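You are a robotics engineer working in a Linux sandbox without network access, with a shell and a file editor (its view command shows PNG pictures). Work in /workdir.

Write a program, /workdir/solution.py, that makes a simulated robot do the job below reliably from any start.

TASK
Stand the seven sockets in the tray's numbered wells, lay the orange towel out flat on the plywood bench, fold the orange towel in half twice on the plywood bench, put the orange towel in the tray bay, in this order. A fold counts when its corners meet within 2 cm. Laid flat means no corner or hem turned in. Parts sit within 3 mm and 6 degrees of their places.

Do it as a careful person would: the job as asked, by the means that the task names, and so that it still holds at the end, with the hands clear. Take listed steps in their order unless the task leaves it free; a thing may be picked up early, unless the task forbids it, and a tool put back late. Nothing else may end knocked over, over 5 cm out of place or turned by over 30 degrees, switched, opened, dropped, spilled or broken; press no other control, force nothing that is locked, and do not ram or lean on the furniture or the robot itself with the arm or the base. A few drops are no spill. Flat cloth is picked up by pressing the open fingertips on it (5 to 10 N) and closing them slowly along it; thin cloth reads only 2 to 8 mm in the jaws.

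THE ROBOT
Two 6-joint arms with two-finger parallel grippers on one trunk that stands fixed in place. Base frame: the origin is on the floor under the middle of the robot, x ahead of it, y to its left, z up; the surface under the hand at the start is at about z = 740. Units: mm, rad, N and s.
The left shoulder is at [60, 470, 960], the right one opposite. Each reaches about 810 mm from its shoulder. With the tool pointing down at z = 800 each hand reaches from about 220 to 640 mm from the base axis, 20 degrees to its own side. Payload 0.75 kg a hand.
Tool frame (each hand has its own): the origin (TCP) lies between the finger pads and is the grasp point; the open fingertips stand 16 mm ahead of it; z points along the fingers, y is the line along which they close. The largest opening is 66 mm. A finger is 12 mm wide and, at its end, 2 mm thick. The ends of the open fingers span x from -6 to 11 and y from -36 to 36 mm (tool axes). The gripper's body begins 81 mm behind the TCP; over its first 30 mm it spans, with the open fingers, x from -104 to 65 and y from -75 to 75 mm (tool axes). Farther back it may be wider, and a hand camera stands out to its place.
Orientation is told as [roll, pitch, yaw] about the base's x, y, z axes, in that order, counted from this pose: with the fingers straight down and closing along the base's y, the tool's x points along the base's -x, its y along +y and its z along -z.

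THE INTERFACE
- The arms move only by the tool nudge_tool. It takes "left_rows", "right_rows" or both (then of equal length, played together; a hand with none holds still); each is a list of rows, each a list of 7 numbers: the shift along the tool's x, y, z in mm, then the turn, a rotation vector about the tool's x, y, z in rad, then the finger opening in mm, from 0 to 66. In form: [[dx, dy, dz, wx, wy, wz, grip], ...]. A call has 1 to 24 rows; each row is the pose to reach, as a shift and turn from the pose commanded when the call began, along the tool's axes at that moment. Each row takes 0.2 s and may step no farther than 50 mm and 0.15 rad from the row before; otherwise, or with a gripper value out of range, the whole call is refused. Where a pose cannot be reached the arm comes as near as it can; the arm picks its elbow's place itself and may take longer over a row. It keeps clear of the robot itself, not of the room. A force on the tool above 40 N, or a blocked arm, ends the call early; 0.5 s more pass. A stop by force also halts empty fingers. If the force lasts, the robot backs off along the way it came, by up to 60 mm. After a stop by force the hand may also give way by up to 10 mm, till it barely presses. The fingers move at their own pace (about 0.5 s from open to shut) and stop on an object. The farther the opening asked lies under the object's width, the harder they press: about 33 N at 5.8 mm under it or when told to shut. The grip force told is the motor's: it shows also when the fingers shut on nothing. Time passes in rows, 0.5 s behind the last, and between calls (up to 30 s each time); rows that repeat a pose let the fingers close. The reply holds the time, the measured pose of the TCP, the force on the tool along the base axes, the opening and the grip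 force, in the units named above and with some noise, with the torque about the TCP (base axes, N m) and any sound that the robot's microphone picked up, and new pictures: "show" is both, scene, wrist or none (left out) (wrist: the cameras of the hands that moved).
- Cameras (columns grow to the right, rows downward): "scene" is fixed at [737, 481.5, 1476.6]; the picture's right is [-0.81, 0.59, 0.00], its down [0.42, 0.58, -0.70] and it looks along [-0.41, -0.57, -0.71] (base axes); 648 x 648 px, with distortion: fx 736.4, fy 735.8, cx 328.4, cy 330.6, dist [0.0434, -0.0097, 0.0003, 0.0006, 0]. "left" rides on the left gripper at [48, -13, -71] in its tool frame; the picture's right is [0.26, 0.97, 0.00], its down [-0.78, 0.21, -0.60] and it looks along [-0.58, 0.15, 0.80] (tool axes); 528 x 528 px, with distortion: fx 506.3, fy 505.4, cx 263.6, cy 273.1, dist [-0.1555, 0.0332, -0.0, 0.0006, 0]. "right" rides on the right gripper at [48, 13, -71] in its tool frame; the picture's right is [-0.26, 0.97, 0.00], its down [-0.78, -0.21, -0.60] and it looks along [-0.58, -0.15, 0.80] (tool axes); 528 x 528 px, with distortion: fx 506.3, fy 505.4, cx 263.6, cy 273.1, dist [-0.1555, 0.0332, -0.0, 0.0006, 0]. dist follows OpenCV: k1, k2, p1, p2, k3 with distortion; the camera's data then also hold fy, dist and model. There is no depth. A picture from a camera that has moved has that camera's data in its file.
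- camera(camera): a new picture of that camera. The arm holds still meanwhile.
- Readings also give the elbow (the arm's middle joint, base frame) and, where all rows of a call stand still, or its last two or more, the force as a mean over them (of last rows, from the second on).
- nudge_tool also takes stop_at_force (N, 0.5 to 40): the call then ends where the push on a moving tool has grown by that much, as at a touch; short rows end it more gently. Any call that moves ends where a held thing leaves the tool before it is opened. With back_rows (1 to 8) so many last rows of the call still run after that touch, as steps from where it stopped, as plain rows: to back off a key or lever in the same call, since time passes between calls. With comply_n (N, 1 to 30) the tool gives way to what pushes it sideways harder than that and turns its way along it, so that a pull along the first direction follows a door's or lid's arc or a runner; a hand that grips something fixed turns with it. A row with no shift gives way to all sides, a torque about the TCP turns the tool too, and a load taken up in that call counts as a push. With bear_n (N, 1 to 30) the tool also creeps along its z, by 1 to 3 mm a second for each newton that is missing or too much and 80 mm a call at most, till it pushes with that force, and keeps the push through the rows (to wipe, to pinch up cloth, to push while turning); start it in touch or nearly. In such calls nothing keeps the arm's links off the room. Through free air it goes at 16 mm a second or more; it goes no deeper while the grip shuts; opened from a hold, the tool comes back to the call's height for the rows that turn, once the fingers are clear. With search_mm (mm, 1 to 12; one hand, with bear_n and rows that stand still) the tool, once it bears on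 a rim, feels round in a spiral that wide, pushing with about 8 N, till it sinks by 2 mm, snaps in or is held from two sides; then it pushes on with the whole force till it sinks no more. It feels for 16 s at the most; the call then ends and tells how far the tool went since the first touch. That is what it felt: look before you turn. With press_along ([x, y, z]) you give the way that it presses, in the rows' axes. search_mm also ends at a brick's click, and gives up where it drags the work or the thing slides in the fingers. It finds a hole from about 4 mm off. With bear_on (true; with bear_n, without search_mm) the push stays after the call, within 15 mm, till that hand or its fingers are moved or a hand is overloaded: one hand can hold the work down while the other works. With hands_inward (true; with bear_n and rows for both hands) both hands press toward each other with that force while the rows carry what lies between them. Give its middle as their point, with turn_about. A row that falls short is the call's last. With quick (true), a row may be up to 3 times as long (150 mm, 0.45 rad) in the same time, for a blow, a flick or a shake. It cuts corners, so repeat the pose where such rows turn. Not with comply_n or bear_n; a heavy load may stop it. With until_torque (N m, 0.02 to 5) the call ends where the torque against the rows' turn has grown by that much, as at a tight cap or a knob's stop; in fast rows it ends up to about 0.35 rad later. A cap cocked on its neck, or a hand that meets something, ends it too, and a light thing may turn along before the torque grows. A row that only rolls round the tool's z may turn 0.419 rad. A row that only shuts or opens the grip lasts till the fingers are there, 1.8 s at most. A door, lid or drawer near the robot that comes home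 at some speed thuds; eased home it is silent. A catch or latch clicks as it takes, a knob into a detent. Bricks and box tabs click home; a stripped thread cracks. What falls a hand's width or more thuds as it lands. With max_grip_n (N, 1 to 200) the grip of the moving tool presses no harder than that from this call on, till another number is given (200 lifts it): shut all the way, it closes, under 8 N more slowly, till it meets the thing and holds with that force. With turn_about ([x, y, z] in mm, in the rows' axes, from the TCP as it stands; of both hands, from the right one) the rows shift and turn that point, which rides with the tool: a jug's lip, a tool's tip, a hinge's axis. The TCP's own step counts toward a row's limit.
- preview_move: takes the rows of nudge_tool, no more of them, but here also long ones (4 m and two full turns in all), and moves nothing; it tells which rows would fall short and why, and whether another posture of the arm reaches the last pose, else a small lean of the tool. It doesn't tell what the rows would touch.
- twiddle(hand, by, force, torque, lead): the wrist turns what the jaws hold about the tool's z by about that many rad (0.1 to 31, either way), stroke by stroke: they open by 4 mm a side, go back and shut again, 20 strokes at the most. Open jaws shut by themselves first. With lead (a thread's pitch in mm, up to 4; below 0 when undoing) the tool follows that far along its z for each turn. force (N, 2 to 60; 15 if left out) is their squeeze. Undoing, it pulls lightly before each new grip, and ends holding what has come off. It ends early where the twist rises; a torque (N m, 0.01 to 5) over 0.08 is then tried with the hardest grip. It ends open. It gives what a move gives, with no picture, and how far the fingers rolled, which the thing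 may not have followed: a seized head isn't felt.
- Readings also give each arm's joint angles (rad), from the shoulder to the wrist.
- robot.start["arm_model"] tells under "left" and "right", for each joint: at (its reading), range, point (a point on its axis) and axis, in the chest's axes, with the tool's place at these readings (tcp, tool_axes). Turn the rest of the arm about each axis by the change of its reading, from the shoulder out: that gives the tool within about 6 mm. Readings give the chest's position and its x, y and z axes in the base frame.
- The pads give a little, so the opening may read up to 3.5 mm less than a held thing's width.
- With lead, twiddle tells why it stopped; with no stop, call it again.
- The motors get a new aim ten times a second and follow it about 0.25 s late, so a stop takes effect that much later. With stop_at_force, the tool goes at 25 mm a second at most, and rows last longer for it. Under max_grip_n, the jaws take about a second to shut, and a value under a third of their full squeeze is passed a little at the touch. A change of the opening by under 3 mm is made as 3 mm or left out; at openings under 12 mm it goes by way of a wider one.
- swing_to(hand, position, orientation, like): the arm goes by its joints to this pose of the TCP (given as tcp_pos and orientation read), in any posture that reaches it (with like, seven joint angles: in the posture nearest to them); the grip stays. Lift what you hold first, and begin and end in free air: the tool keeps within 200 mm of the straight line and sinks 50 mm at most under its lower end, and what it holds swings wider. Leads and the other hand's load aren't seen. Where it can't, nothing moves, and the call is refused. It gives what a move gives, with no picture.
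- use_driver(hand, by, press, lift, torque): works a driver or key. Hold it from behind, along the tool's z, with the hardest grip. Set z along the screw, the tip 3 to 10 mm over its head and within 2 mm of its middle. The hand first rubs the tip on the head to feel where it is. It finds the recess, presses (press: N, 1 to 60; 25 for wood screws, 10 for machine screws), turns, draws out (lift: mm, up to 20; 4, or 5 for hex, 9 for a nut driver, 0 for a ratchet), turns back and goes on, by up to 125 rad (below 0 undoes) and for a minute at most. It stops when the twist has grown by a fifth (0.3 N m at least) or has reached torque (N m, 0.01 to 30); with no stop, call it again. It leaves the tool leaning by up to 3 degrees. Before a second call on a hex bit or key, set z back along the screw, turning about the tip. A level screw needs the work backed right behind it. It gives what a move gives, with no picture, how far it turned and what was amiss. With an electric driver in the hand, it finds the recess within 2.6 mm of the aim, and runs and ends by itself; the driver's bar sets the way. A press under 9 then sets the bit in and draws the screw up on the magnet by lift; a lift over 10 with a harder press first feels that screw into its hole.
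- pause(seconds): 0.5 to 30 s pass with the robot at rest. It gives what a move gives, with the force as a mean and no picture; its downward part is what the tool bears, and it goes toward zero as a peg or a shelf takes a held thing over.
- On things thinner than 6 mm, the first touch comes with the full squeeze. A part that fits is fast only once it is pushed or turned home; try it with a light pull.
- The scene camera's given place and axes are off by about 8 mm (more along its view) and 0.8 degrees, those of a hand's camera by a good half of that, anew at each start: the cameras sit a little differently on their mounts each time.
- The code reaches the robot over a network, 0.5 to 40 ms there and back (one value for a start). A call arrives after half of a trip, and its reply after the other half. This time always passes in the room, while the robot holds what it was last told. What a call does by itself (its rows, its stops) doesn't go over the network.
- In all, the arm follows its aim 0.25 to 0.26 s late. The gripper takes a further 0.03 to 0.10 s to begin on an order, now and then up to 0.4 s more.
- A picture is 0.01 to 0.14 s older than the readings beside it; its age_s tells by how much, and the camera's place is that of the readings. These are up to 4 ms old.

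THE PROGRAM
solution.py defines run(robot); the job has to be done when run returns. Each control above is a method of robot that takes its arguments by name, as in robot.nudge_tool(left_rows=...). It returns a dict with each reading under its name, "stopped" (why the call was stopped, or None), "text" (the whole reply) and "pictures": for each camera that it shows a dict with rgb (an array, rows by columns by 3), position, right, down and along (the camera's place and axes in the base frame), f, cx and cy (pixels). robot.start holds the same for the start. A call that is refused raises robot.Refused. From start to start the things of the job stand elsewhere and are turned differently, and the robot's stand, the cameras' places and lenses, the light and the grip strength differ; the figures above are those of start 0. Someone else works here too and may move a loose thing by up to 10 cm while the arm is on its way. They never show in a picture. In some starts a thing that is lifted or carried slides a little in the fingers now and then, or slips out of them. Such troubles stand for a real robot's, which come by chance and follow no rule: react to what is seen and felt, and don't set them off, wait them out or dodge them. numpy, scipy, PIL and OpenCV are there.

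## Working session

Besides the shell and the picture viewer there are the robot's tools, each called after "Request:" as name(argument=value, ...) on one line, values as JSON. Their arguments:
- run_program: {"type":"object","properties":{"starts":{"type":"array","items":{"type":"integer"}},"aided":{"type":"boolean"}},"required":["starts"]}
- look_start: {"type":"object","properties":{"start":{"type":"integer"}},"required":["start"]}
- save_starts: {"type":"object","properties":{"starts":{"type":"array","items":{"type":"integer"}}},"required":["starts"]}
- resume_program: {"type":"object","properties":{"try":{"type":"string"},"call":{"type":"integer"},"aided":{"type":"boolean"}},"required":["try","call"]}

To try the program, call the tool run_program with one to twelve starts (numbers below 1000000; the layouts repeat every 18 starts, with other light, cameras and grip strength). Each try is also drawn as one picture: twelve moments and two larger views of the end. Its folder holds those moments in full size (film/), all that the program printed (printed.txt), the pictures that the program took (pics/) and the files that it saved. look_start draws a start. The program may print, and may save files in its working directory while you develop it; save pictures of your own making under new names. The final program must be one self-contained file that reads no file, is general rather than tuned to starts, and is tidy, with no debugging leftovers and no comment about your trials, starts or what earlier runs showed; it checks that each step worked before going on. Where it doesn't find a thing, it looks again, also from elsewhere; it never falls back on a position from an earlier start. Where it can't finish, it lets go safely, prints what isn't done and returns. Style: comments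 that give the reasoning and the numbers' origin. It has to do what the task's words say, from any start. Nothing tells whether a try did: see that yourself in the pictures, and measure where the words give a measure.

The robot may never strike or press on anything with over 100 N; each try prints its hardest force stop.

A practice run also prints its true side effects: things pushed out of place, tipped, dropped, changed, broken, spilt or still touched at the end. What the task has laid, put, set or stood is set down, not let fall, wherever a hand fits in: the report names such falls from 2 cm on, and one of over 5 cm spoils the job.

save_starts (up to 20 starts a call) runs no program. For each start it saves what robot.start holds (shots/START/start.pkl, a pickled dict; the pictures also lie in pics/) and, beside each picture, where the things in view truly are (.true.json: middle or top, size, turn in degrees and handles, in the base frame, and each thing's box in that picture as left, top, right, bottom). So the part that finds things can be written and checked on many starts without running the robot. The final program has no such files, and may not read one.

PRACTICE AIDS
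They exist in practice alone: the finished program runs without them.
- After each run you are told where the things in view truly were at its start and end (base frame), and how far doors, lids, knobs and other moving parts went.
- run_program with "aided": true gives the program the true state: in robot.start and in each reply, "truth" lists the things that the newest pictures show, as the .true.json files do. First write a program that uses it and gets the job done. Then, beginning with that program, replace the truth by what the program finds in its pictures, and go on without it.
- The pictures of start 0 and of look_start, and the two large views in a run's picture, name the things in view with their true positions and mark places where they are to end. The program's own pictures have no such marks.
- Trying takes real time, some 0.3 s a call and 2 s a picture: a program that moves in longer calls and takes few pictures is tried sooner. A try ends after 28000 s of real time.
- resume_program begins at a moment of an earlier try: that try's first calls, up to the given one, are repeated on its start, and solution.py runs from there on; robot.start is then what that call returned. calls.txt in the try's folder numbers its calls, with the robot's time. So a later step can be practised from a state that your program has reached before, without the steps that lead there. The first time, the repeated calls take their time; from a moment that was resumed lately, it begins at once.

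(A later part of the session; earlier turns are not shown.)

```bash
cd /workdir && cat src/a_geometry.py
```

```text
import cv2
import numpy as np
from scipy import ndimage
from scipy.spatial.transform import Rotation

# ======================================================================================
# Geometry and pictures
# ======================================================================================

BENCH = 740.0                       # height of the bench top; calibration takes up any offset
TIP = 16.0                          # the fingertips stand this far ahead of the TCP
OPEN = 66.0                         # largest opening of the fingers
UP = np.array([0.0, 0.0, 1.0])
FINGERS_DOWN = np.diag([-1.0, 1.0, -1.0])   # tool axes (columns) at roll = pitch = yaw = 0


class Stuck(Exception):
    """A step cannot be finished; the text says why."""


def norm(v):
    return float(np.linalg.norm(v))


def unit(v):
    return np.asarray(v, float) / max(norm(v), 1e-9)


def turn(vector):
    """Rotation matrix of a rotation vector."""
    return cv2.Rodrigues(np.array(vector, float))[0]


def turn_vector(matrix):
    return Rotation.from_matrix(matrix).as_rotvec()


def heading(angle):
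    """Level unit vector at this angle from the base's x."""
    return np.array([np.cos(angle), np.sin(angle), 0.0])


def bearing(v):
    return float(np.arctan2(v[1], v[0]))


def wrap(angle, period=2 * np.pi):
    return (angle + period / 2) % period - period / 2


def at(xy, z):
    return np.array([xy[0], xy[1], z], float)


def tool_axes(yaw, lean=0.0, towards=None):
    """Fingers down and turned by yaw, then leant so that they point towards a bearing.

    Leaning towards the yaw itself (the default) keeps the closing line level.
    """
    towards = yaw if towards is None else towards
    return turn(lean * heading(towards - np.pi / 2)) @ turn(yaw * UP) @ FINGERS_DOWN


def lean_and_yaw(axes):
    """The inverse of tool_axes: the lean as a rotation vector, and the yaw."""
    swing = np.cross(-UP, axes[:, 2])
    lean = unit(swing) * np.arctan2(norm(swing), -axes[2, 2])
    return lean, bearing((turn(-lean) @ axes @ FINGERS_DOWN)[:, 0])


def peaks(scores, apart, least=-np.inf):
    """Indices of a map's local maxima, the highest first."""
    found = np.argwhere((scores == ndimage.maximum_filter(scores, 2 * apart + 1)) & (scores > least))
    return sorted(map(tuple, found), key=lambda index: -scores[index])


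class View:
    """A picture with its camera's place (pos), axes (rows: right, down, along) and lens."""

    def __init__(self, data):
        self.rgb = np.asarray(data["rgb"])
        self.pos = np.array(data["position"], float)
        self.axes = Rotation.from_matrix([data["right"], data["down"], data["along"]]).as_matrix()
        self.focal = np.array([data["f"], data.get("fy", data["f"])], float)
        self.centre = np.array([data["cx"], data["cy"]], float)
        self.dist = np.array(data.get("dist", np.zeros(5)), float)
        self.free = np.ones(self.rgb.shape[:2], bool)   # False where the fingers hide the room
        self.edge_maps = {}

    def placed(self, pos, axes):
        other = object.__new__(View)
        other.__dict__.update(self.__dict__, pos=pos, axes=axes)
        return other

    def moved(self, step, pivot):
        """The camera turned by step[:3] about pivot and shifted by step[3:]."""
        spin = turn(step[:3])
        return self.placed(pivot + spin @ (self.pos - pivot) + step[3:], self.axes @ spin.T)

    def project(self, points):
        """Pixels of points; those behind the camera or far off its axis land far outside."""
        local = (np.asarray(points, float) - self.pos) @ self.axes.T
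        depth = np.maximum(local[..., 2], 1e-3)
        x, y = local[..., 0] / depth, local[..., 1] / depth
        outside = x * x + y * y > 1.0
        x, y = np.where(outside, 0, x), np.where(outside, 0, y)
        k1, k2, p1, p2, k3 = self.dist
        r = x * x + y * y
        bulge = 1 + r * (k1 + r * (k2 + r * k3))
        bent = np.stack([x * bulge + 2 * p1 * x * y + p2 * (r + 2 * x * x),
                         y * bulge + 2 * p2 * x * y + p1 * (r + 2 * y * y)], -1)
        return np.where(outside[..., None], -1e4, bent * self.focal + self.centre)

    def rays(self, pixels):
        bent = (np.reshape(pixels, (-1, 1, 2)) - self.centre) / self.focal
        flat = cv2.undistortPoints(bent.astype(float), np.eye(3), self.dist)[:, 0]
        return (np.c_[flat, np.ones(len(flat))] @ self.axes).reshape(np.shape(pixels)[:-1] + (3,))

    def hit(self, pixels, z):
        """Where the pixels' rays meet the level plane at height z."""
        rays = self.rays(pixels)
        return self.pos + rays * (z - self.pos[2]) / rays[..., 2:]

    def sees(self, pixels, margin=2):
        rows, columns = self.free.shape
        u, v = np.moveaxis(np.rint(pixels).astype(int), -1, 0)
        inside = (u >= margin) & (u < columns - margin) & (v >= margin) & (v < rows - margin)
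        return inside & self.free[np.clip(v, 0, rows - 1), np.clip(u, 0, columns - 1)]

    def hide(self, points, margin=5):
        """Mark what lies behind a convex body, given by points on it, as not seen."""
        pixels = self.project(points).reshape(-1, 2)
        pixels = pixels[pixels[:, 0] > -1e3].astype(np.int32)
        if len(pixels) > 2:
            body, hull = np.zeros(self.free.shape, np.uint8), cv2.convexHull(pixels)
            cv2.polylines(cv2.fillConvexPoly(body, hull, 1), [hull], True, 1, 2 * margin)
            self.free = self.free & (body == 0)

    def resample(self, points, image=None):
        """The picture (or a map of its size) at a grid of points, and which of them it shows."""
        pixels = self.project(points).astype(np.float32)
        image = self.rgb if image is None else image
        values = cv2.remap(image, pixels[..., 0], pixels[..., 1], cv2.INTER_LINEAR,
                           borderMode=cv2.BORDER_REPLICATE)
        return values, self.sees(pixels)

    def rectified(self, grid, z):
        """The picture as a map of the level plane at height z; it has no camera."""
        flat = self.placed(None, None)
        (flat.rgb, flat.free), flat.edge_maps = self.resample(grid.points(z)), {}
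        return flat

    def grey(self):
        grey = cv2.GaussianBlur(self.rgb.astype(np.float32) @ np.float32([0.45, 0.35, 0.2]), (0, 0), 0.7)
        return grey / max(float(np.median(grey[self.free])), 20.0)

    def redness(self, blur=1.0):
        """Hue between yellow (0) and red (1): about 0.4 for plywood, 0.65 for tray and towel."""
        r, g, b = cv2.split(cv2.GaussianBlur(self.rgb.astype(np.float32), (0, 0), blur))
        return np.clip((r - g) / np.maximum(r - b, 0.15 * r + 4), 0, 1)

    def orange(self, tray):
        """0 on plywood and about 1 on the towel, by the ratio of red to green."""
        levels = cv2.GaussianBlur(self.rgb.astype(np.float32), (0, 0), 0.8) + 6
        light = levels / (1 - levels / 285)     # undoes the cameras' roll-off in bright places
        ratio = np.log(light[..., 0] / light[..., 1])
        beside = self.placed(self.pos, self.axes)
        beside.hide(tray.corners(), 3)
        plywood = ratio[beside.free & (ratio > 0.25) & (ratio < 0.7)]
        orange = (ratio - (np.median(plywood) if plywood.size > 2000 else 0.5)) / 1.1
        return np.where(beside.free, orange, (orange - 0.38) / 0.62).astype(np.float32)    # the tray's wood reads 0.2 to 0.5

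    def edges(self, blur):
        """Each pixel's edge as a complex number: strength (0 to 1) and its normal's angle doubled."""
        if blur not in self.edge_maps:
            r, g, b = cv2.split(cv2.GaussianBlur(np.log(self.rgb + np.float32(20)), (0, 0), blur))
            slopes = [cv2.Sobel(c, -1, 1, 0) + 1j * cv2.Sobel(c, -1, 0, 1) for c in ((r + g + b) / 3, r - b)]
            doubled = (slopes[0] ** 2 + 2 * slopes[1] ** 2) * (blur / 8) ** 2
            strength = np.sqrt(np.abs(doubled)) + 1e-6
            self.edge_maps[blur] = doubled / (strength * (strength + 0.03))
        return self.edge_maps[blur]

    def agreement(self, points, ahead, blur):
        """How well rows of model edges (from points to ahead) lie on the picture's: -1 to 1."""
        pixels, edges = self.project(points), self.edges(blur)
        normal = (self.project(ahead) - pixels) @ [1j, -1]
        u, v = np.moveaxis(pixels.astype(np.float32), -1, 0)
        found = cv2.remap(np.dstack([edges.real, edges.imag]).astype(np.float32), u, v, cv2.INTER_LINEAR) @ [1, 1j]
        return ((found * normal.conj() ** 2).real / (np.abs(normal) ** 2 + 1e-9) * self.sees(pixels)).mean(-1)


class Grid:
    """A rectangle of the bench, sampled so that map[i, j] lies at low + step * (i, j)."""

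    def __init__(self, low, high, step):
        self.low, self.step = np.array(low[:2], float), step
        self.shape = tuple(int(n) for n in np.ceil((np.array(high[:2]) - self.low) / step) + 1)

    def points(self, z):
        xy = self.place(np.stack(np.indices(self.shape), -1))
        return np.dstack([xy, np.full(self.shape, float(z))])

    def place(self, index):
        return self.low + self.step * np.asarray(index, float)

    def index(self, points):
        return (np.asarray(points)[..., :2] - self.low) / self.step

    def read(self, values, points, outside=0.0):
        index = np.moveaxis(np.atleast_2d(self.index(points)), -1, 0)
        found = ndimage.map_coordinates(np.asarray(values, np.float32), index, order=1, cval=outside)
        return found.reshape(np.shape(points)[:-1])


class Outline:
    """Sample points of a model's edges, each with the edge's direction and a way across it."""

    def __init__(self):
        self.points, self.along, self.across = np.zeros((3, 0, 3))

    def add(self, points, along, across):
        self.points = np.vstack([self.points, points])
        self.along = np.vstack([self.along, np.broadcast_to(along, np.shape(points))])
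        self.across = np.vstack([self.across, np.broadcast_to(across, np.shape(points))])

    def line(self, a, b, across, count, trim=0.08):
        part = np.linspace(trim, 1 - trim, count)[:, None]
        self.add((1 - part) * a + part * b, unit(np.subtract(b, a)), across)

    def circle(self, centre, radius, count, axes=np.eye(3)):
        angle = np.arange(count) * 2 * np.pi / count
        out = np.c_[np.cos(angle), np.sin(angle), 0 * angle] @ axes.T
        self.add(centre + radius * out, np.cross(axes[:, 2], out), out)

    def seek(self, view, image, reach, rising=True):
        """Look across each point, up to reach pixels either way, for the image's edge.

        With rising, only edges count at which the image grows in the direction across.
        Returns the edges' pixels, their normals and their strength (0 where there is none).
        """
        pixels = view.project(self.points)
        tangent = view.project(self.points + 0.3 * self.along) - pixels
        normal = tangent[:, ::-1] * [1, -1] / (np.linalg.norm(tangent, axis=1)[:, None] + 1e-9)
        side = ((view.project(self.points + 0.3 * self.across) - pixels) * normal).sum(1)
        normal *= np.sign(side)[:, None]
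        offsets = np.arange(-reach - 1.5, reach + 1.6, 0.5)
        probes = pixels[:, None] + offsets[:, None] * normal[:, None]
        slide = normal[:, None, ::-1] * [1, -1]     # averaging along the edge quietens the grain
        profile = sum(ndimage.map_coordinates(image, np.moveaxis(probes + k * slide, -1, 0)[::-1], order=1)
                      for k in (-1, 0, 1)) / 3
        slope = profile[:, 4:] - profile[:, :-4]
        slope = slope if rising else np.abs(slope)
        rows, peak = np.arange(len(slope)), slope[:, 1:-1].argmax(1) + 1
        before, top, after = slope[rows, peak - 1], slope[rows, peak], slope[rows, peak + 1]
        fine = np.clip(0.5 * (before - after) / (before - 2 * top + after - 1e-9), -1, 1)
        offset = offsets[peak + 2] + 0.5 * fine
        found = view.sees(probes[:, 0]) & view.sees(probes[:, -1]) & (top >= before) & (top >= after)
        return pixels + offset[:, None] * normal, normal, np.where(found, np.maximum(top, 0), 0)


def robust_fit(misses, start, spread, width):
    """Improve parameters so that misses(parameters), in pixels, vanish.

    Misses well beyond width count as outliers; spread is how far from zero each parameter is
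    expected. Returns the parameters, the misses left and the data's information matrix.
    """
    first = misses(start)
    slopes = np.array([(misses(start + 1e-2 * step) - first) / 1e-2 for step in np.diag(spread)]).T
    left = first
    for stage in (2.0, 1.5, 1.2, 1.0, 1.0):
        weight = 1 / (1 + (left / (width * stage)) ** 2) ** 2
        information = slopes.T @ (slopes * weight[:, None])
        step = -np.linalg.solve(information + np.eye(len(start)), slopes.T @ (first * weight) + start / spread)
        left = first + slopes @ step
    return start + step * spread, left, information / np.outer(spread, spread)
```

```bash
cd /workdir && cat src/b_arm.py
```

```text
# ======================================================================================
# The arms
# ======================================================================================

# Tool axes (columns) in the frame of the last link, whose x runs along the fingers.
LINK_TO_TOOL = np.array([[0.0, 0, 1], [0, 1, 0], [-1, 0, 0]])
X_AXIS, Y_AXIS = np.eye(3)[:2]
ROW_MM, ROW_RAD, ROWS = 46.0, 0.135, 24     # a little under nudge_tool's limits

# What lies between the readings and the truth, with the spread to be expected of each.
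# Shoulder and elbow are nearly true; the degrees that the tool is off come from the wrist.
JOINTS, TOOL_SHIFT, BASE_SHIFT, CAMERA_TURN = slice(0, 6), slice(6, 9), slice(9, 12), slice(12, 15)
ERROR_SPREAD = np.r_[[0.01] * 3, [0.04] * 3, [5.0] * 3, 3.0, 3.0, 6.0, [0.007] * 3]


def finger_points(opening):
    """Points on the two fingers, which taper to their tips (tool axes; measured in pictures)."""
    return np.array([[(x * (5.4 + 0.19 * s), side * (opening / 2 + y * (2.5 + 0.45 * s)), TIP - s)
                      for s in range(0, 71, 5) for x in (-1, 0, 1) for y in (0, 0.5, 1)] for side in (-1, 1)])


class Arm:
    """One arm's kinematics, calibration and last command.

    Poses are (position, axes) of the TCP. A read pose is one as the motors tell it; all
    other poses are true ones, in the frame that the calibration shares between the cameras.
    """

    def __init__(self, name, start):
        self.name = name
        self.side = 1 if name == "left" else -1
        model = start["arm_model"][name]
        shoulder, elbow, wrist = (np.array(model["point"][j]) for j in (1, 3, 5))
        self.shoulder = np.array(start["chest position"]) + shoulder @ np.array(start["chest axes"])
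        self.upper, self.fore, self.hand = norm(elbow - shoulder), norm(wrist - elbow), norm(model["tcp"] - wrist)
        self.errors = np.zeros(len(ERROR_SPREAD))
        self.note(start)
        self.command = self.read
        self.grip = OPEN
        # The camera's given mount, and its place as the fingertips in its pictures tell it.
        view = View(start["pictures"][name])
        self.mount_pos = self.read[1].T @ (view.pos - self.read[0])
        self.mount_axes = view.axes @ self.read[1]
        self.camera_pos = self.mount_pos.copy()

    def note(self, reply):
        def field(key):
            return reply[f"{self.name}_{key}"]
        axes = Rotation.from_euler("xyz", field("orientation")).as_matrix() @ FINGERS_DOWN
        self.read = (np.array(field("tcp_pos"), float), axes)
        self.gap = float(field("finger_gap"))
        self.force = np.array(field("ft_force"), float)

    def angles(self, pos, axes):
        """Swing, rise of upper arm and forearm, and the wrist's roll, bend and spin."""
        wrist = pos - self.hand * axes[:, 2] - self.shoulder
        span = min(norm(wrist), self.upper + self.fore - 0.01)
        rise = np.arctan2(wrist[2], norm(wrist[:2]))

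        def corner(near, far):
            return np.arccos(np.clip((near ** 2 + span ** 2 - far ** 2) / (2 * near * span), -1, 1))
        swing, fore = bearing(wrist), rise - corner(self.fore, self.upper)
        m = (turn(swing * UP) @ turn(-fore * Y_AXIS)).T @ axes @ LINK_TO_TOOL.T
        return np.array([swing, rise + corner(self.upper, self.fore), fore, np.arctan2(m[1, 0], -m[2, 0]),
                         np.arccos(np.clip(m[0, 0], -1, 1)), np.arctan2(m[0, 1], m[0, 2])])

    def forward(self, angles):
        swing, upper, fore, roll, bend, spin = angles
        out = self.upper * np.cos(upper) + self.fore * np.cos(fore)
        wrist = out * heading(swing) + (self.upper * np.sin(upper) + self.fore * np.sin(fore)) * UP
        axes = (turn(swing * UP) @ turn(-fore * Y_AXIS) @ turn(roll * X_AXIS) @ turn(bend * Y_AXIS)
                @ turn(spin * X_AXIS) @ LINK_TO_TOOL)
        return self.shoulder + wrist + self.hand * axes[:, 2], axes

    def true_pose(self, read, errors=None):
        errors = self.errors if errors is None else errors
        pos, axes = self.forward(self.angles(*read) + errors[JOINTS])
        return pos + axes @ errors[TOOL_SHIFT] + errors[BASE_SHIFT], axes

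    def read_pose(self, pos, axes):
        pos = pos - axes @ self.errors[TOOL_SHIFT] - self.errors[BASE_SHIFT]
        return self.forward(self.angles(pos, axes) - self.errors[JOINTS])

    @property
    def pose(self):
        """Where the tool is."""
        return self.true_pose(self.read)

    @property
    def goal(self):
        """Where the tool is told to be; the soft joints stop some millimetres off it."""
        return self.true_pose(self.command)

    @property
    def tip(self):
        pos, axes = self.pose
        return pos + TIP * axes[:, 2]

    def calibrated(self, view, errors=None):
        """A picture of this hand's camera, with the camera at its true place."""
        errors = self.errors if errors is None else errors
        axes = view.axes.T @ self.mount_axes
        pos, axes = self.true_pose((view.pos - axes @ self.mount_pos, axes), errors)
        return view.placed(pos + axes @ self.camera_pos, self.mount_axes @ turn(errors[CAMERA_TURN]) @ axes.T)

    def hide_fingers(self, view, opening):
        on_hand = view.placed(self.camera_pos, self.mount_axes)
        for finger in finger_points(opening):
            on_hand.hide(finger, 6)
        view.free = on_hand.free
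        return view

    def outward(self, point):
        """Bearing of a point as seen from the shoulder."""
        return bearing(at(point, 0) - self.shoulder)

    def reaches(self, pos, axes, slack=20.0):
        """True if the pose leaves the elbow some slack and the wrist clear of its limits.

        The upper arm stays 0.154 rad over the level at least. The wrist bends by 2.2 rad and
        spins by 3.05 rad at most; nearly straight, its two rolls would swing wildly.
        """
        span = norm(pos - axes @ (self.errors[TOOL_SHIFT] + self.hand * UP) - self.errors[BASE_SHIFT] - self.shoulder)
        if not 200 < span < self.upper + self.fore - slack:
            return False
        _, upper, _, roll, bend, spin = self.angles(pos, axes)
        return upper > 0.16 + 0.0015 * slack and abs(roll) < 1.3 and 0.25 < bend < 2.05 and abs(spin) < 2.85

    def holding_pose(self, tip, yaw, towards=None, least=0.0, most=1.4, slack=20.0):
        """The most upright pose that brings the fingertips to a point, or None."""
        for lean in np.arange(least, most + 1e-6, 0.02):
            axes = tool_axes(yaw, lean, towards)
            if self.reaches(tip - TIP * axes[:, 2], axes, slack):
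                return tip - TIP * axes[:, 2], axes
        return None

    def glide(self, start, end, step=ROW_MM, count=None):
        """Poses along a straight line; the spin keeps within the wrist's range on the way."""
        (lean_a, yaw_a), (lean_b, yaw_b) = lean_and_yaw(start[1]), lean_and_yaw(end[1])
        out_a, out_b = self.outward(start[0]), self.outward(end[0])
        yaw_a, yaw_b = out_a + wrap(yaw_a - out_a), out_b + wrap(yaw_b - out_b)
        sweep = np.hypot(norm(lean_b - lean_a), 1.15 * (yaw_b - yaw_a))
        count = count or max(1, int(np.ceil(max(norm(end[0] - start[0]) / step, sweep / (0.9 * ROW_RAD)))))
        return [(start[0] + k * (end[0] - start[0]),
                 turn(lean_a + k * (lean_b - lean_a)) @ turn((yaw_a + k * (yaw_b - yaw_a)) * UP) @ FINGERS_DOWN)
                for k in np.arange(1, count + 1) / count]


class Hands:
    """Moves the two arms to true poses and takes calibrated pictures."""

    def __init__(self, robot):
        self.robot = robot
        self.left, self.right = Arm("left", robot.start), Arm("right", robot.start)
        self.arms = (self.left, self.right)
        self.scene_place = None     # the scene camera's true place and axes, once known

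    def other(self, arm):
        return self.right if arm is self.left else self.left

    def note(self, reply):
        for arm in self.arms:
            arm.note(reply)
        return reply

    def play(self, paths, grips=None, **options):
        """Run the arms through lists of poses, together. Returns why it stopped, or None.

        grips gives an arm's new opening, as one number or as one for each pose.
        """
        count = max(len(path) for path in paths.values())
        plans = {}
        for arm, path in paths.items():
            grip = np.broadcast_to((grips or {}).get(arm, arm.grip), len(path))
            plan = [(arm.read_pose(*pose), float(np.clip(g, 0, OPEN))) for pose, g in zip(path, grip)]
            plans[arm] = plan + plan[-1:] * (count - len(plan))
        plans = self.within_limits(plans, 3 if options.get("quick") else 1)
        for first in range(0, len(next(iter(plans.values()))), ROWS):
            rows = {}
            for arm, plan in plans.items():
                pos, axes = arm.command
                rows[arm.name + "_rows"] = [
                    [*map(float, axes.T @ (p - pos)), *map(float, turn_vector(axes.T @ a)), grip]
                    for (p, a), grip in plan[first:first + ROWS]]
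                arm.command, arm.grip = plan[first:first + ROWS][-1]
            reply = self.note(self.robot.nudge_tool(**rows, **options))
            dbg_move(self, plans, reply, options)  #DBG
            stopped = reply["stopped"] or ("out of reach" in reply["text"] and "out of reach")
            if stopped or "bear_n" in options:
                for arm in plans:       # the robot has shifted the command to where the tool is
                    arm.command = arm.read
            if stopped:
                return stopped
        return None

    @staticmethod
    def within_limits(plans, pace):
        """Cut rows that are too long into equal parts, alike for both arms."""
        last = {arm: arm.command for arm in plans}
        out = {arm: [] for arm in plans}
        for rows in zip(*plans.values()):
            steps = {arm: (pose[0] - last[arm][0], turn_vector(pose[1] @ last[arm][1].T))
                     for arm, (pose, _) in zip(plans, rows)}
            parts = 1 + int(max(max(norm(shift) / 49.5, norm(spin) / 0.148) for shift, spin in steps.values()) / pace)
            for arm, (pose, grip) in zip(plans, rows):
                shift, spin = steps[arm]
                out[arm] += [((last[arm][0] + k * shift, turn(k * spin) @ last[arm][1]), grip)
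                             for k in np.arange(1, parts + 1) / parts]
                last[arm] = pose
        return out

    def move(self, arm, *poses, grip=None, step=ROW_MM, **options):
        """Move one arm in straight lines through the poses, and let it come to rest."""
        path = [arm.goal]
        for pose in poses:
            path += arm.glide(path[-1], pose, step)
        return self.play({arm: path[1:] + path[-1:]}, None if grip is None else {arm: grip}, **options)

    def creep(self, arm, pose, way, stops, **options):
        """Come to a pose along a direction, halting at these distances before it.

        Friction leaves the joints behind their command by much the same amount as long as they
        keep their direction, so each step adds the lag that the last one left.
        """
        for distance in stops:
            (pos, axes), (goal_pos, goal_axes) = arm.pose, arm.goal
            self.move(arm, (pose[0] - distance * way + goal_pos - pos, goal_axes @ axes.T @ pose[1]), step=20, **options)
        return arm.pose[0] - pose[0]

    def shift(self, arm, offset, **options):
        pos, axes = arm.goal
        return self.move(arm, (pos + offset, axes), **options)

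    def set_grip(self, arm, grip, rows=1, **options):
        return self.play({arm: [arm.goal] * rows}, {arm: grip}, **options)

    def wait(self, seconds):
        self.note(self.robot.pause(seconds=seconds))

    def picture(self, camera):
        return View(self.robot.camera(camera=camera)["pictures"][camera])

    def look(self, arm):
        return arm.hide_fingers(arm.calibrated(self.picture(arm.name)), arm.gap)

    def look_scene(self):
        view = self.picture("scene")
        return view.placed(*self.scene_place) if self.scene_place else view
```

```bash
cd /workdir && cat src/f_towel.py | head -290
```

```text
# ======================================================================================
# The towel
# ======================================================================================

LONG, SHORT, THICK = 434.0, 290.0, 4.0      # the towel, measured in pictures
DIAGONAL = float(np.hypot(LONG, SHORT))
# Fingertips tend to slide over flat cloth. Set down on either side of a corner, this far from
# its point, they push its hems up instead.
INSET, STRADDLE = 21.0, 64.0
SPAN = 410.0        # between the hands when a long hem is just taut
# Where the left hand lays its corner, from the bench's edge and from the tray's side: this it
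# reaches wherever the tray stands, clear of the tray and of the robot's stand.
NEAR, SIDE = 58.0, 44.0
END_PINCH = {2: (0.19, 42.0), 4: (0.34, 46.0)}      # by layers: the hand's roll and opening
ROUNDS = 24         # a job without mishap takes seven


class Tip:
    """A point of the towel's outline that may be a corner."""

    def __init__(self, point, inward, score):
        self.point, self.inward, self.score = point, inward, score

    @property
    def hold(self):
        return self.point + INSET * self.inward


class Shape:
    """The towel's outline on the bench, as points 1 mm apart, counter-clockwise."""

    def __init__(self, grid, mask):
        contour = max(cv2.findContours(mask.astype(np.uint8), cv2.RETR_EXTERNAL, cv2.CHAIN_APPROX_NONE)[0], key=len)
        ring = ndimage.gaussian_filter1d(grid.place(contour[:, 0, ::-1]), 1.2, axis=0, mode="wrap")
        self.area = cv2.contourArea(ring.astype(np.float32), True)
        ring, self.area = ring[::int(np.sign(self.area)) or 1], abs(self.area)
        run = np.r_[0, np.cumsum(np.linalg.norm(np.diff(ring, axis=0), axis=1))]
        steps = np.arange(run[-1])
        self.ring = np.c_[np.interp(steps, run, ring[:, 0]), np.interp(steps, run, ring[:, 1]), np.full(len(steps), BENCH)]
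        self.middle = at(grid.place(np.argwhere(mask).mean(0)), BENCH)

    def straight(self, index, way):
        """The outline leaving a point: a point on it, its direction and how far it runs straight."""
        line = None
        for length in (20, 26, 34, 44, 58, 75, 100):
            points = self.ring[(index + way * np.arange(4, length)) % len(self.ring)]
            mean = points.mean(0)
            along = np.linalg.svd(points - mean, full_matrices=False)[2][0]
            if line and np.abs(np.cross(points - mean, along)[:, 2]).max() > 1.3:
                break
            line = mean, along * np.sign(along @ (points[-1] - points[0])), length
        return line

    def tips(self):
        """The outline's points, scored by how like a corner they are.

        Two hems meet sharply, square or (where the corner is creased) narrower, and run on
        straight; where folds make a point, it is blunt or its sides bend.
        """
        back, ahead = (np.roll(self.ring, k, 0) - self.ring for k in (16, -16))
        bend = np.arctan2(np.cross(ahead, back)[:, 2], (ahead * back).sum(1)) % (2 * np.pi)
        found = []
        for index in np.flatnonzero((bend == ndimage.minimum_filter1d(bend, 25, mode="wrap")) & (bend < 2.3)):
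            (p, a, run_a), (q, b, run_b) = self.straight(index, 1), self.straight(index, -1)
            angle = np.arccos(np.clip(a @ b, -1, 1))
            meet = p + a * np.cross(q - p, b)[2] / (np.cross(a, b)[2] + 1e-9)
            blunt = norm(meet - self.ring[index]) * np.tan(angle / 2)
            square = np.exp(-((angle - np.pi / 2) / (0.22 if angle > np.pi / 2 else 0.75)) ** 2)
            score = square * np.sqrt(min(run_a, 60) * min(run_b, 60)) / 60 / (1 + (blunt / 4) ** 2)
            found.append(Tip(self.ring[index], unit(a + b), max(score, 0.02)))
            found[-1].features = (angle, blunt, run_a, run_b)  #DBG
        return sorted(found, key=lambda tip: -tip.score)

    def box(self):
        """Corners of the smallest rectangle round it: near left, near right, far right, far left."""
        corners = cv2.boxPoints(cv2.minAreaRect(self.ring[:, :2].astype(np.float32)))
        corners = np.c_[corners, np.full(4, BENCH)]
        return corners[np.argsort([(bearing(c - corners.mean(0)) - np.pi / 2) % (2 * np.pi) for c in corners])]

    def corners(self):
        """The outline's points that reach farthest into the corners of its box."""
        box = self.box()
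        outward = [unit(unit(c - box[k - 1]) + unit(c - box[(k + 1) % 4])) for k, c in enumerate(box)]
        return [Tip(self.ring[(self.ring @ out).argmax()], -out, 1.0) for out in outward]

    def fits(self, length, width, short, over):
        """True if this is a rectangle with straight sides, none too short or too long by so much."""
        corners = np.array([tip.point for tip in self.corners()])
        sides = np.linalg.norm(corners - np.roll(corners, -1, 0), axis=1)
        sides = np.roll(sides, int(sides[0] < sides[1])) - [length, width, length, width]
        rim = np.linspace(corners, np.roll(corners, -1, 0), 16).reshape(-1, 1, 3)
        bow = np.linalg.norm(rim - self.ring, axis=2).min(1).max()
        dbg("fits", length, width, sides, bow, self.area / length / width) if abs(self.area / length / width - 1) < 0.2 else None  #DBG
        return -short < sides.min() and sides.max() < over and bow < 18 and self.area > 0.95 * length * width


class TowelWork(Cell):
    """Spreads the towel, folds it and lays it in the bay."""

    def __init__(self, robot):
        super().__init__(robot)
        self.let_go_at = []     # where the hands last let go of the towel, and how sure that it was a corner
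        self.random = np.random.default_rng(0)

    def spot(self, x, y, z=0.0):
        """A point of the free bench right of the tray: x from the bench's edge, y from the tray's side."""
        return self.tray.place(-250 + x, -TRAY_HALF[1] - y, z)

    def in_wells(self):
        return [Socket(size, self.tray.well(size) - WELL_DEPTH * UP) for size in SIZES]

    # ---- finding ----

    def scan(self, near=None):
        """Look down on the towel until its whole outline has been seen."""
        grid = Grid(self.spot(-90, 700), self.spot(560, -330), 1.0)
        points, cover = grid.points(BENCH + THICK), np.full(grid.shape, np.inf)
        searches = [self.spot(x, y) for x, y in ((170, 230), (330, 120), (330, 400), (100, 480), (200, -150))]
        target, mask, tried = searches.pop(0) if near is None else near, None, []
        for _ in range(8):
            arm = self.look_down(target, 450) or self.look_down(target, 330)
            tried.append(target)
            if arm:
                view = self.look(arm)
                orange, seen = view.resample(points, view.orange(self.tray))
                cover = np.where(seen, np.minimum(cover, orange), cover)    # folds hide bench, never the reverse
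            labels, count = ndimage.label(ndimage.binary_closing(np.isfinite(cover) & (cover > 0.3), iterations=3))
            sizes = np.bincount(labels.ravel())[1:]
            if not count or sizes.max() < 2000:
                if not searches:
                    break
                target = searches.pop(0)
                continue
            mask = ndimage.binary_fill_holes(labels == 1 + sizes.argmax())
            unseen = points[ndimage.binary_dilation(mask, iterations=3) & ~mask & np.isinf(cover)]
            if len(unseen) < 12:
                break
            # Aim a little beyond the unseen stretch that lies farthest from all aims so far.
            edge = unseen[np.min([np.linalg.norm(unseen - aim, axis=1) for aim in tried], 0).argmax()]
            target = unseen[np.linalg.norm(unseen - edge, axis=1) < 250].mean(0)
        if mask is None:
            raise Stuck("the towel is not to be seen")
        shape = Shape(grid, mask)
        dbg_scan(self, grid, mask, shape)  #DBG
        return shape

    # ---- handling ----

    def pinch_pose(self, arm, point, along, goal=None, turned=0.0, opening=STRADDLE):
        """The best pose for a pinch whose ridge runs about along this direction, or None.

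        The wrist must be left room to turn the cloth by an angle on its way to goal.
        """
        best, out = (np.inf, None), arm.outward(point)
        swing = 0.0 if goal is None else turned - wrap(arm.outward(goal) - out)
        for off in (0, -0.25, 0.25, -0.5, 0.5) if (point - self.spot(0, 0)) @ heading(self.tray.yaw) > 6 else ():
            towards = out + wrap(bearing(along) + off - out, np.pi)
            for yaw in (towards, towards + np.pi):
                spin = max(abs(wrap(yaw - out)), abs(wrap(yaw - out) + swing))
                pose = arm.holding_pose(point + THICK * UP, yaw, towards, most=0.7) if spin < 2.75 else None
                if pose and self.clearance((pose[0] + 3 * UP, pose[1]), opening, self.in_wells()) > 3:
                    cost = 2 * abs(off) + 0.2 * spin + norm(lean_and_yaw(pose[1])[0])
                    best = min(best, (cost, pose), key=lambda option: option[0])
        return best[1]

    def pinch(self, arm, pose, opening=STRADDLE, force=5.0, follow=np.zeros(3)):
        """Press the fingertips on the cloth and close them slowly. True if cloth is in the jaws.

        The hand moves by follow for each millimetre that a finger closes.
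        """
        self.park(*[other for other in self.arms if other is not arm and other.grip > 0])
        self.travel(arm, (pose[0] + 45 * UP, pose[1]), grip=opening)
        miss = self.creep(arm, (pose[0] + 3 * UP, pose[1]), -UP, (20, 8, 0))
        press = dict(bear_n=force, press_along=[float(k) for k in arm.command[1].T @ -UP])
        if force > 5:
            self.set_grip(arm, opening, 6, **press)
            dbg('pressed', arm.tip, 'outer z', arm.tip[2] - BENCH - arm.gap / 2 * abs(arm.pose[1][2, 1]), arm.force)  #DBG
        for _ in range(3):      # cloth that slides off a pad is taken for a loss, and halts the fingers
            grips = np.r_[[arm.gap] * 5, np.linspace(arm.gap - 4, 0, 12), 0, 0]
            (pos, axes), closed = arm.goal, (arm.gap - np.maximum(grips, 8)).clip(0) / 2
            if not self.play({arm: [(pos + k * follow, axes) for k in closed]}, {arm: grips}, **press):
                break
        dbg("pinch", arm.name, "miss", miss, "tip", arm.tip, "lean", norm(lean_and_yaw(pose[1])[0]), "force", arm.force, "GAP", arm.gap)  #DBG
        return arm.gap > 1.0

    def end_pose(self, arm, end, way, layers):
        """The pose with one fingertip on the bench before a folded end and the other on its layers.

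        way points into the cloth. The hand is rolled by the layers' thickness. None if out of reach.
        """
        out, (roll, opening) = arm.outward(end), END_PINCH[layers]
        yaw = out + wrap(bearing(way) + np.pi / 2 - out, np.pi)
        for pitch in np.arange(0, 0.31, 0.03):
            axes = turn(roll * np.cross(way, UP)) @ tool_axes(yaw, pitch)
            across = axes[:, 1] * np.sign(axes[:, 1] @ way)
            pos = end - 8 * way + opening / 2 * across - TIP * axes[:, 2]
            if arm.reaches(pos, axes) and self.clearance((pos + 3 * UP, axes), opening, self.in_wells()) > 3:
                return pos, axes
        return None

    def pinch_end(self, arm, pose, way, layers):
        """Push a folded end up against the finger that stays on it. True if all layers are in the jaws."""
        self.pinch(arm, pose, END_PINCH[layers][1], 10.0, way - abs(pose[1][2, 1]) * UP)
        return arm.gap > 2.0 * layers

    def sweep(self, routes, speed=150.0, **options):
        """Lead the fingertips through lists of (point, yaw), the arms in step, at this many mm/s."""
        routes = {arm: [(arm.goal[0] + TIP * arm.goal[1][:, 2], lean_and_yaw(arm.goal[1])[1])] + list(route)
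                  for arm, route in routes.items()}
        paths = {arm: [] for arm in routes}
        for leg in range(len(next(iter(routes.values()))) - 1):
            count = max(int(np.ceil(norm(route[leg + 1][0] - route[leg][0]) / (0.2 * speed) + 1e-6)) for route in routes.values())
            for arm, route in routes.items():
                (a, _), (b, _) = route[leg:leg + 2]
                yaw_a, yaw_b = (arm.outward(p) + wrap(yaw - arm.outward(p)) for p, yaw in route[leg:leg + 2])
                for k in np.arange(1, count + 1) / count:
                    paths[arm].append(self.carrying_pose(arm, a + k * (b - a), yaw_a + k * (yaw_b - yaw_a)))
        return self.play({arm: path + path[-1:] for arm, path in paths.items()}, **options)

    @staticmethod
    def carrying_pose(arm, tip, yaw):
        """The most upright pose for the fingertips at a point, or as near to it as they come."""
        out = arm.outward(tip)
        towards = out + np.pi * (norm((tip - arm.shoulder)[:2]) < 300)
        for short in range(0, 400, 5):
            pose = arm.holding_pose(tip - short * heading(out), yaw, towards, most=1.7, slack=10)
            if pose:
                return pose
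        raise Stuck(f"the {arm.name} hand does not reach {tip.round()}")

    def release(self, *arms, opening=30.0):
        self.play({arm: [arm.goal] * 4 for arm in arms}, {arm: np.linspace(8, opening, 4) for arm in arms})
        self.play({arm: arm.glide(arm.goal, (arm.goal[0] + 70 * UP, arm.goal[1]), 20) for arm in arms})

    def give_up_hold(self):
        """After a miss or a slip: lower what still hangs in a hand onto the free bench, and let go."""
        for arm in self.arms:
            if arm.grip == 0 and arm.gap > 1.0 and arm.tip[2] > BENCH + 40:
                self.park(self.other(arm)) if self.other(arm).gap <= 1.0 else None
                yaw = lean_and_yaw(arm.goal[1])[1]
                self.sweep({arm: [(at(self.spot(230, 200), arm.tip[2]), yaw), (self.spot(80, 90, 40), yaw)]})
        for arm in self.arms:
            if arm.grip < OPEN:
                self.release(arm)

    def trail_pose(self, tip):
        """The right hand's pinch for trail (or None), the line's two ends and the turn on the way."""
        start, end = self.spot(320, 410), self.spot(55, 15)
        turned = wrap(bearing(start - end) - bearing(tip.inward))
        return self.pinch_pose(self.right, tip.hold, tip.inward, end, turned), start, end, turned

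    def trail(self, tip):
        """Hang the towel from a tip and lay it out in a line that ends where the left hand reaches.

        What hangs lowest, and so trails last, is always a corner.
        """
        arm, (pose, start, end, turned) = self.right, self.trail_pose(tip)
        if not self.pinch(arm, pose):
            return self.give_up_hold()
        yaw = lean_and_yaw(pose[1])[1]
        route = [(at(tip.hold, BENCH + 160), yaw), ((tip.hold + start) / 2 + 400 * UP, yaw + turned / 2), (start + 540 * UP, yaw + turned / 2)]
        route += [(start + k * (end - start) + z * UP, yaw + turned * (1 + k) / 2) for k, z in ((0, 490), (0.25, 400), (0.7, 170), (1, 10))]
        if self.sweep({arm: route}):
            return self.give_up_hold()
        self.let_go_at = [(arm.tip, tip.score)]
        self.release(arm)

    def abreast(self, yaws, *stages, **options):
        """Lead both hands through stages of (x, height, distance between them), side by side."""
        return self.sweep({arm: [(self.spot(x, SIDE + span * (arm is self.right), z), yaws[arm]) for x, z, span in stages]
                           for arm in self.arms}, **options)

    def lift_by_two(self, poses):
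        """Pinch with both hands and raise them a little. True if both hold the towel."""
        return (all(self.pinch(arm, poses[arm]) for arm in self.arms)
                and not self.sweep({arm: [(at(arm.tip, BENCH + 90), lean_and_yaw(arm.goal[1])[1])] for arm in self.arms})
                and min(arm.gap for arm in self.arms) > 1.0)

    def shake_out(self, tips, poses, yaws):
        """Lift the towel by two tips, draw it taut between them and lay it down towards the robot."""
        left, right = self.arms
        if not self.lift_by_two(poses) or self.abreast(yaws, (150, 350, norm(left.tip - right.tip) - 15)):
            return self.give_up_hold()
        span = DIAGONAL - 2 * INSET if norm(tips[0].point - tips[1].point) > LONG + 20 else SPAN
        dbg_snap(self, "hang")  #DBG
        far = next(x for x in range(P['far'], 150, -5)
                   if left.holding_pose(self.spot(x, SIDE, 260), yaws[left], left.outward(self.spot(x, SIDE)), most=1.7, slack=10))
        # The left hand does not reach as far as the towel is wide, so the towel is swung forwards:
        # two rows are half its period, and it touches down at the top of the swing.
        swing = [(far - P['swing'] / 2, 305), (far, 305), (far, P['drop']), (far - 15, 205)]
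```

```bash
cd /workdir && cat src/f_towel.py | tail -n +291
```

```text
        if (self.abreast(yaws, (far - P['swing'], 305, span)) or self.wait(1.0)
                or self.abreast(yaws, *[(x, z, span) for x, z in swing], speed=700, quick=True)):
            return self.give_up_hold()
        tell(self, f'swung {far}')  #DBG
        if self.abreast(yaws, (NEAR + 40, 45, span), (NEAR, 10, span)):
            return self.give_up_hold()
        dbg_snap(self, "laid")  #DBG
        self.let_go_at = [(arm.tip, 1.0 if span > SPAN else tip.score) for arm, tip in zip(self.arms, tips)]
        self.release(left, right)

    # ---- spreading ----

    def pair_poses(self, a, b):
        """Each hand's pinch of two tips and its yaw for laying them down; None if out of reach."""
        line, poses, yaws = bearing(b.point - a.point), {}, {}
        for arm, tip, inward in ((self.left, a, line), (self.right, b, line + np.pi)):
            # With the line between the hands along the bench's edge, the cloth leaves each hand half forward.
            turned = wrap(-np.pi / 2 - line) + wrap(inward + arm.side * np.pi / 4 - bearing(tip.inward))
            poses[arm] = self.pinch_pose(arm, tip.hold, tip.inward, self.spot(NEAR, 230 - 195 * arm.side), turned)
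            if poses[arm] is None:
                return None
            yaws[arm] = lean_and_yaw(poses[arm][1])[1] + turned
        return poses, yaws

    def best_pair(self, tips):
        """The two tips that promise most, with their pinches; None if no pair is worth a try."""
        options = []
        for a in tips:
            for b in tips:
                span = norm(a.point - b.point)
                if span > SHORT + 10 and (a.point - b.point)[1] > 0.3 * span:
                    # A long hem is the aim. Only opposite corners lie farther apart; laid down
                    # from those, the towel shows all four.
                    if span > LONG + 20:
                        options.append((0.1 + 0.02 * (a.score + b.score) + 1e-4 * span, a, b))
                    else:
                        options.append((np.interp(span, (SHORT + 10, LONG - 30), (0.4, 1)) * a.score * b.score, a, b))
        for worth, a, b in sorted(options, key=lambda option: -option[0]):
            plan = worth > 0.06 and self.pair_poses(a, b)
            if plan:
                dbg("PAIR", worth, a.point, b.point)  #DBG
                return ((a, b), *plan)
        return None

    def spread(self, shape):
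        """Take the towel a step nearer to lying flat."""
        tips = shape.tips()
        for point, score in self.let_go_at:     # a corner stays creased from the pinch
            for tip in sorted(tips, key=lambda tip: norm(tip.hold - point))[:1]:
                tip.score = max(tip.score, 0.9 * score) if norm(tip.hold - point) < 30 else tip.score
        self.let_go_at = []
        pair = self.best_pair(tips)
        if pair:
            return self.shake_out(*pair)
        tips = [tip for tip in tips if self.trail_pose(tip)[0]]
        if not tips:
            return self.upset(shape)
        return self.trail(max(tips, key=lambda tip: (0.15 + tip.score) * norm(tip.point - shape.middle) ** 2))

    def upset(self, shape):
        """Lift the towel by its top layer alone, so that any folds fall open, and lay it on the free bench."""
        inward = [unit(shape.middle - point) for point in shape.ring[::40]]
        places = [(shape.middle, heading(k * np.pi / 4)) for k in range(4)]
        places += [(point + 45 * way, way) for point, way in zip(shape.ring[::40], inward)]
        self.random.shuffle(places)
        for point, along in places:
            for arm in self.arms[::-1]:
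                # The layers' height is not known: the fingers feel their way down from above them.
                pose = self.pinch_pose(arm, at(point, BENCH + 30), along, opening=44.0)
                if pose and self.clearance((pose[0] - 18 * UP, pose[1]), 44.0, self.in_wells()) > 3:
                    if self.pinch(arm, pose, 44.0, 7.0):
                        self.sweep({arm: [(at(point, BENCH + 400), lean_and_yaw(pose[1])[1])]})
                    return self.give_up_hold()
        raise Stuck("the towel lies out of reach")

    # ---- folding ----

    def corner_in(self, view, guess, inward):
        """The square corner near guess, with hems along the tray's sides, that fits a picture best.

        The hems tell where it is even when its point is hidden.
        """
        signs = np.sign([inward @ heading(self.tray.yaw), inward @ heading(self.tray.yaw + np.pi / 2)])
        steps = np.arange(-50.0, 71)
        points = (guess + steps[:, None, None] * signs[0] * heading(self.tray.yaw)
                  + steps[:, None] * signs[1] * heading(self.tray.yaw + np.pi / 2))
        orange, seen = view.resample(points, view.orange(self.tray))
        votes = np.where(orange > 0.3, 1.0, -1.0) * seen
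        inside = votes[::-1, ::-1].cumsum(0).cumsum(1)[::-1, ::-1]
        return points[np.unravel_index((inside - 3 * (np.abs(steps[:, None]) + np.abs(steps))).argmax(), inside.shape)]

    def steer(self, goals, yaws):
        """Bring fingertips to points, allowing for the lag that their last move left.

        What two hands lag towards each other is the pull of the hem, and is left alone.
        """
        lags = {arm: arm.goal[0] - arm.pose[0] for arm in goals}
        sideways = np.mean([lag[1] for lag in lags.values()])
        return self.sweep({arm: [(goals[arm] + [lag[0], sideways, lag[2]], yaws[arm])] for arm, lag in lags.items()}, 80)

    def fold_across(self, shape):
        """Halve the flat towel's width.

        Corners pinched from above cannot be turned over, so it is the other half that turns: the
        towel is hung from its near corners, laid down forwards, and the held half is drawn back.
        """
        plan = self.pair_poses(*shape.corners()[:2])
        if not plan or not self.lift_by_two(plan[0]):
            return self.give_up_hold()
        yaws, ahead, leftward = plan[1], heading(self.tray.yaw), heading(self.tray.yaw + np.pi / 2)
        # Lowered behind the bench's edge and drawn over it, the free hem cannot tuck under.
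        for stages in (((30, 150), (-25, 300)), ((-25, 200),), ((60, 190), (172, 165)), ((172, 115), (127, 100))):
            if self.abreast(yaws, *[(x, z, SPAN) for x, z in stages]):
                return self.give_up_hold()
            self.wait(0.7)      # lets the swing die down
        C = tell(self, 'drawn'); DEV['layer'] = [int(z > BENCH + 50) for z in C[:, 2]]  #DBG
        corners = {arm: self.spot(42, SIDE + SPAN / 2 - arm.side * LONG / 2, THICK) for arm in self.arms}
        for short, height in ((55, 38), (38, 22), (P['dx'], 11)):
            # The inner layer has the shorter way round the second fold, so it is set back a little.
            middle = np.mean(list(corners.values()), 0) + 3 * leftward
            if self.steer({arm: corner + short * ahead + height * UP + ((middle - corner) @ leftward + arm.side * SPAN / 2) * leftward
                           for arm, corner in corners.items()}, yaws):
                return self.give_up_hold()
            if height > 20:
                corners = {arm: self.corner_in(self.look(arm), corners[arm], ahead - arm.side * leftward) for arm in self.arms}
                dbg('corners', spots(self, np.array(list(corners.values()))))  #DBG
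        tell(self, 'over')  #DBG
        self.release(*self.arms)
        tell(self, 'released')  #DBG
        for arm in self.arms:
            self.align(arm, corners[arm], unit(ahead - arm.side * leftward), yaws[arm], 2)
        tell(self, 'fold 1')  #DBG

    def tug(self, arm, point, offset, yaw):
        """Slide the top layer by offset, with the fingertips pressed on it at a point."""
        pos, axes = self.carrying_pose(arm, point, yaw)
        self.move(arm, (at(pos, arm.goal[0][2]), axes), (pos + 35 * UP, axes), grip=12.0)
        self.creep(arm, (pos, axes), -UP, (18, 4))
        press = dict(bear_n=P['tug'], press_along=[float(k) for k in arm.command[1].T @ -UP])
        self.set_grip(arm, 12.0, 4, **press)
        end = arm.tip + offset
        for _ in range(3):
            rest = at(end - arm.tip, 0)
            dbg('   rest', rest, arm.tip[2] - BENCH, arm.force)  #DBG
            if rest @ unit(offset) > 3:     # friction holds the soft joints some 5 mm behind their command
                self.shift(arm, rest + 5 * unit(rest), step=6, **press)
        self.shift(arm, 70 * UP, step=20)

    def align(self, arm, lower, inward, yaw, layers):
        """Draw the top layer's corner onto the lowest one."""
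        for attempt in range(3):
            self.set_grip(arm, OPEN, 2)
            self.look(arm)
            lookout = self.overhead(arm, lower + 15 * inward, 220)
            if lookout and attempt == 0:
                self.move(arm, lookout, lookout); self.look(arm)
            C = towel(self)[0]; C = C[np.argsort(np.linalg.norm((C - lower)[:, :2], axis=1))[:layers]]
            C = C[np.argsort([DEV['layer'][int(np.linalg.norm(towel(self)[0] - c, axis=1).argmin())] for c in C])]
            top = C[-1]; offset = at(C[:-1].mean(0) - top, 0)
            dbg('ALIGN', arm.name, spots(self, C), 'offset', offset)
            if norm(offset) < 6 or attempt == 2:
                return
            self.tug(arm, at(top + 24 * inward, C[0][2] + 6 * layers - 3), offset, yaw)

    def fold_along(self, shape):
        """Lay the right end of the folded strip on its left end."""
        arm, (a, b, c, d) = self.right, (tip.point for tip in shape.corners())
        DEV['right'] = [norm(q - b) < 100 for q in towel(self)[0]]  #DBG
        way, part = unit(a + d - b - c), 0.42       # the hems are limper than the fold, so hold nearer to them
        pose = self.end_pose(arm, b + part * (c - b), way, 2)
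        if pose is None or not self.pinch_end(arm, pose, way, 2):
            return self.give_up_hold()
        hold, goal, yaw = at(arm.tip, BENCH), a + part * (d - a) - 17 * way, lean_and_yaw(pose[1])[1]
        route = [(hold + 25 * way + 60 * UP, yaw), (hold + 110 * way + 165 * UP, yaw)]
        yaw += wrap(bearing(d - a) - bearing(np.cross(way, UP)))
        route += [(goal - k * way + z * UP, yaw) for k, z in ((190, 165), (80, 120), (35, 70))]
        if self.sweep({arm: route}) or any(self.steer({arm: goal - k * way + z * UP}, {arm: yaw}) for k, z in ((10, 40), (0, 18))):
            return self.give_up_hold()
        tell(self, 'over')  #DBG
        self.release(arm)
        tell(self, 'released')  #DBG
        DEV['layer'] = [3 - l if r else l for l, r in zip(DEV['layer'], DEV['right'])]
        inward = unit(unit(d - a) - way)
        self.align(arm, a, inward, arm.outward(a) + wrap(bearing(inward) - arm.outward(a), np.pi), 4)
        tell(self, 'fold 2')  #DBG

    def stow(self, shape):
        """Carry the folded towel into the bay by its open end, which keeps the layers together.

        Where the left hand does not reach that end, the right one takes it and turns it about.
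        """
        a, b, c, d = (tip.point for tip in shape.corners())
        way = unit(b + c - a - d)
        goals = {arm: self.tray.place(BAY_X, 82 * arm.side, TRAY_FLOOR) for arm in self.arms}
        plans = ((arm, self.end_pose(arm, a + part * (d - a), way, 4)) for part in (0.45, 0.4, 0.35, 0.3) for arm in self.arms
                 if arm.holding_pose(goals[arm], 0, arm.outward(goals[arm]), most=0.5))
        arm, pose = next((plan for plan in plans if plan[1]), (None, None))
        if pose is None or not self.pinch_end(arm, pose, way, 4):
            return self.give_up_hold()
        self.look(arm); tell(self, 'pinched')  #DBG
        hold, yaw, trailing = at(arm.tip, BENCH), lean_and_yaw(pose[1])[1], heading(self.tray.yaw - arm.side * np.pi / 2)
        route = [(hold + 30 * way + 90 * UP, yaw), (hold + 60 * way + 275 * UP, yaw)]
        yaw += bearing(trailing) - bearing(way)
        route += [(goals[arm] + 172 * trailing + 265 * UP, yaw)]
        # The fold touches down near the bay's end, and the hand comes down on an arc round it.
        arc = [(goals[arm] + k * trailing + z * UP, yaw) for k, z in ((172, 205), (145, 180), (85, 160), (35, 115), (8, 55))]
        if self.sweep({arm: route}) or self.sweep({arm: arc}, 100) or self.steer({arm: goals[arm] + 14 * UP}, {arm: yaw}):
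            return self.give_up_hold()
        tell(self, 'over'); self.look(arm)  #DBG
        self.release(arm, opening=40.0)
        C = tell(self, 'released')  #DBG
        inward = unit(trailing + arm.side * heading(self.tray.yaw))
        self.align(arm, C.mean(0), inward, yaw, 4)
        tell(self, 'stowed')  #DBG

    def handle_towel(self):
        """Spread, fold and stow the towel, going by its outline after each step.

        A step that missed is tried again; one that spoilt the folds sends the work back to spreading.
        """
        steps = (self.spread, self.fold_across, self.fold_along, self.stow)
        stage, repeats = 0, 0
        for _ in range(ROUNDS):
            shape = self.scan((self.spot(170, 230), self.spot(120, 240), self.spot(120, 140), self.tray.pos)[stage])
            in_bay = (np.abs(self.tray.local(shape.ring) - [BAY_X, 0, 0])[:, :2] < BAY_HALF + 4).all()
            packet = shape.fits(LONG / 2, SHORT / 2, *((45, 25) if in_bay else (16, 18)))
            shown = (True, shape.fits(LONG, SHORT, 16, 12), shape.fits(LONG, SHORT / 2, 14, 15), packet, packet and in_bay)
            before, stage = stage, max(k for k in (0, 1, stage, stage + 1) if shown[k])
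            repeats = repeats + 1 if stage == before > 0 else 0
            dbg("STAGE", before, stage, repeats)  #DBG
            if stage == len(steps):
                return
            if stage < before or repeats > 2:
                stage = 0
                self.upset(shape)
            else:
                steps[stage](shape)
        raise Stuck("the towel is not " + ("laid flat", "folded", "folded twice", "in the bay")[stage])
```

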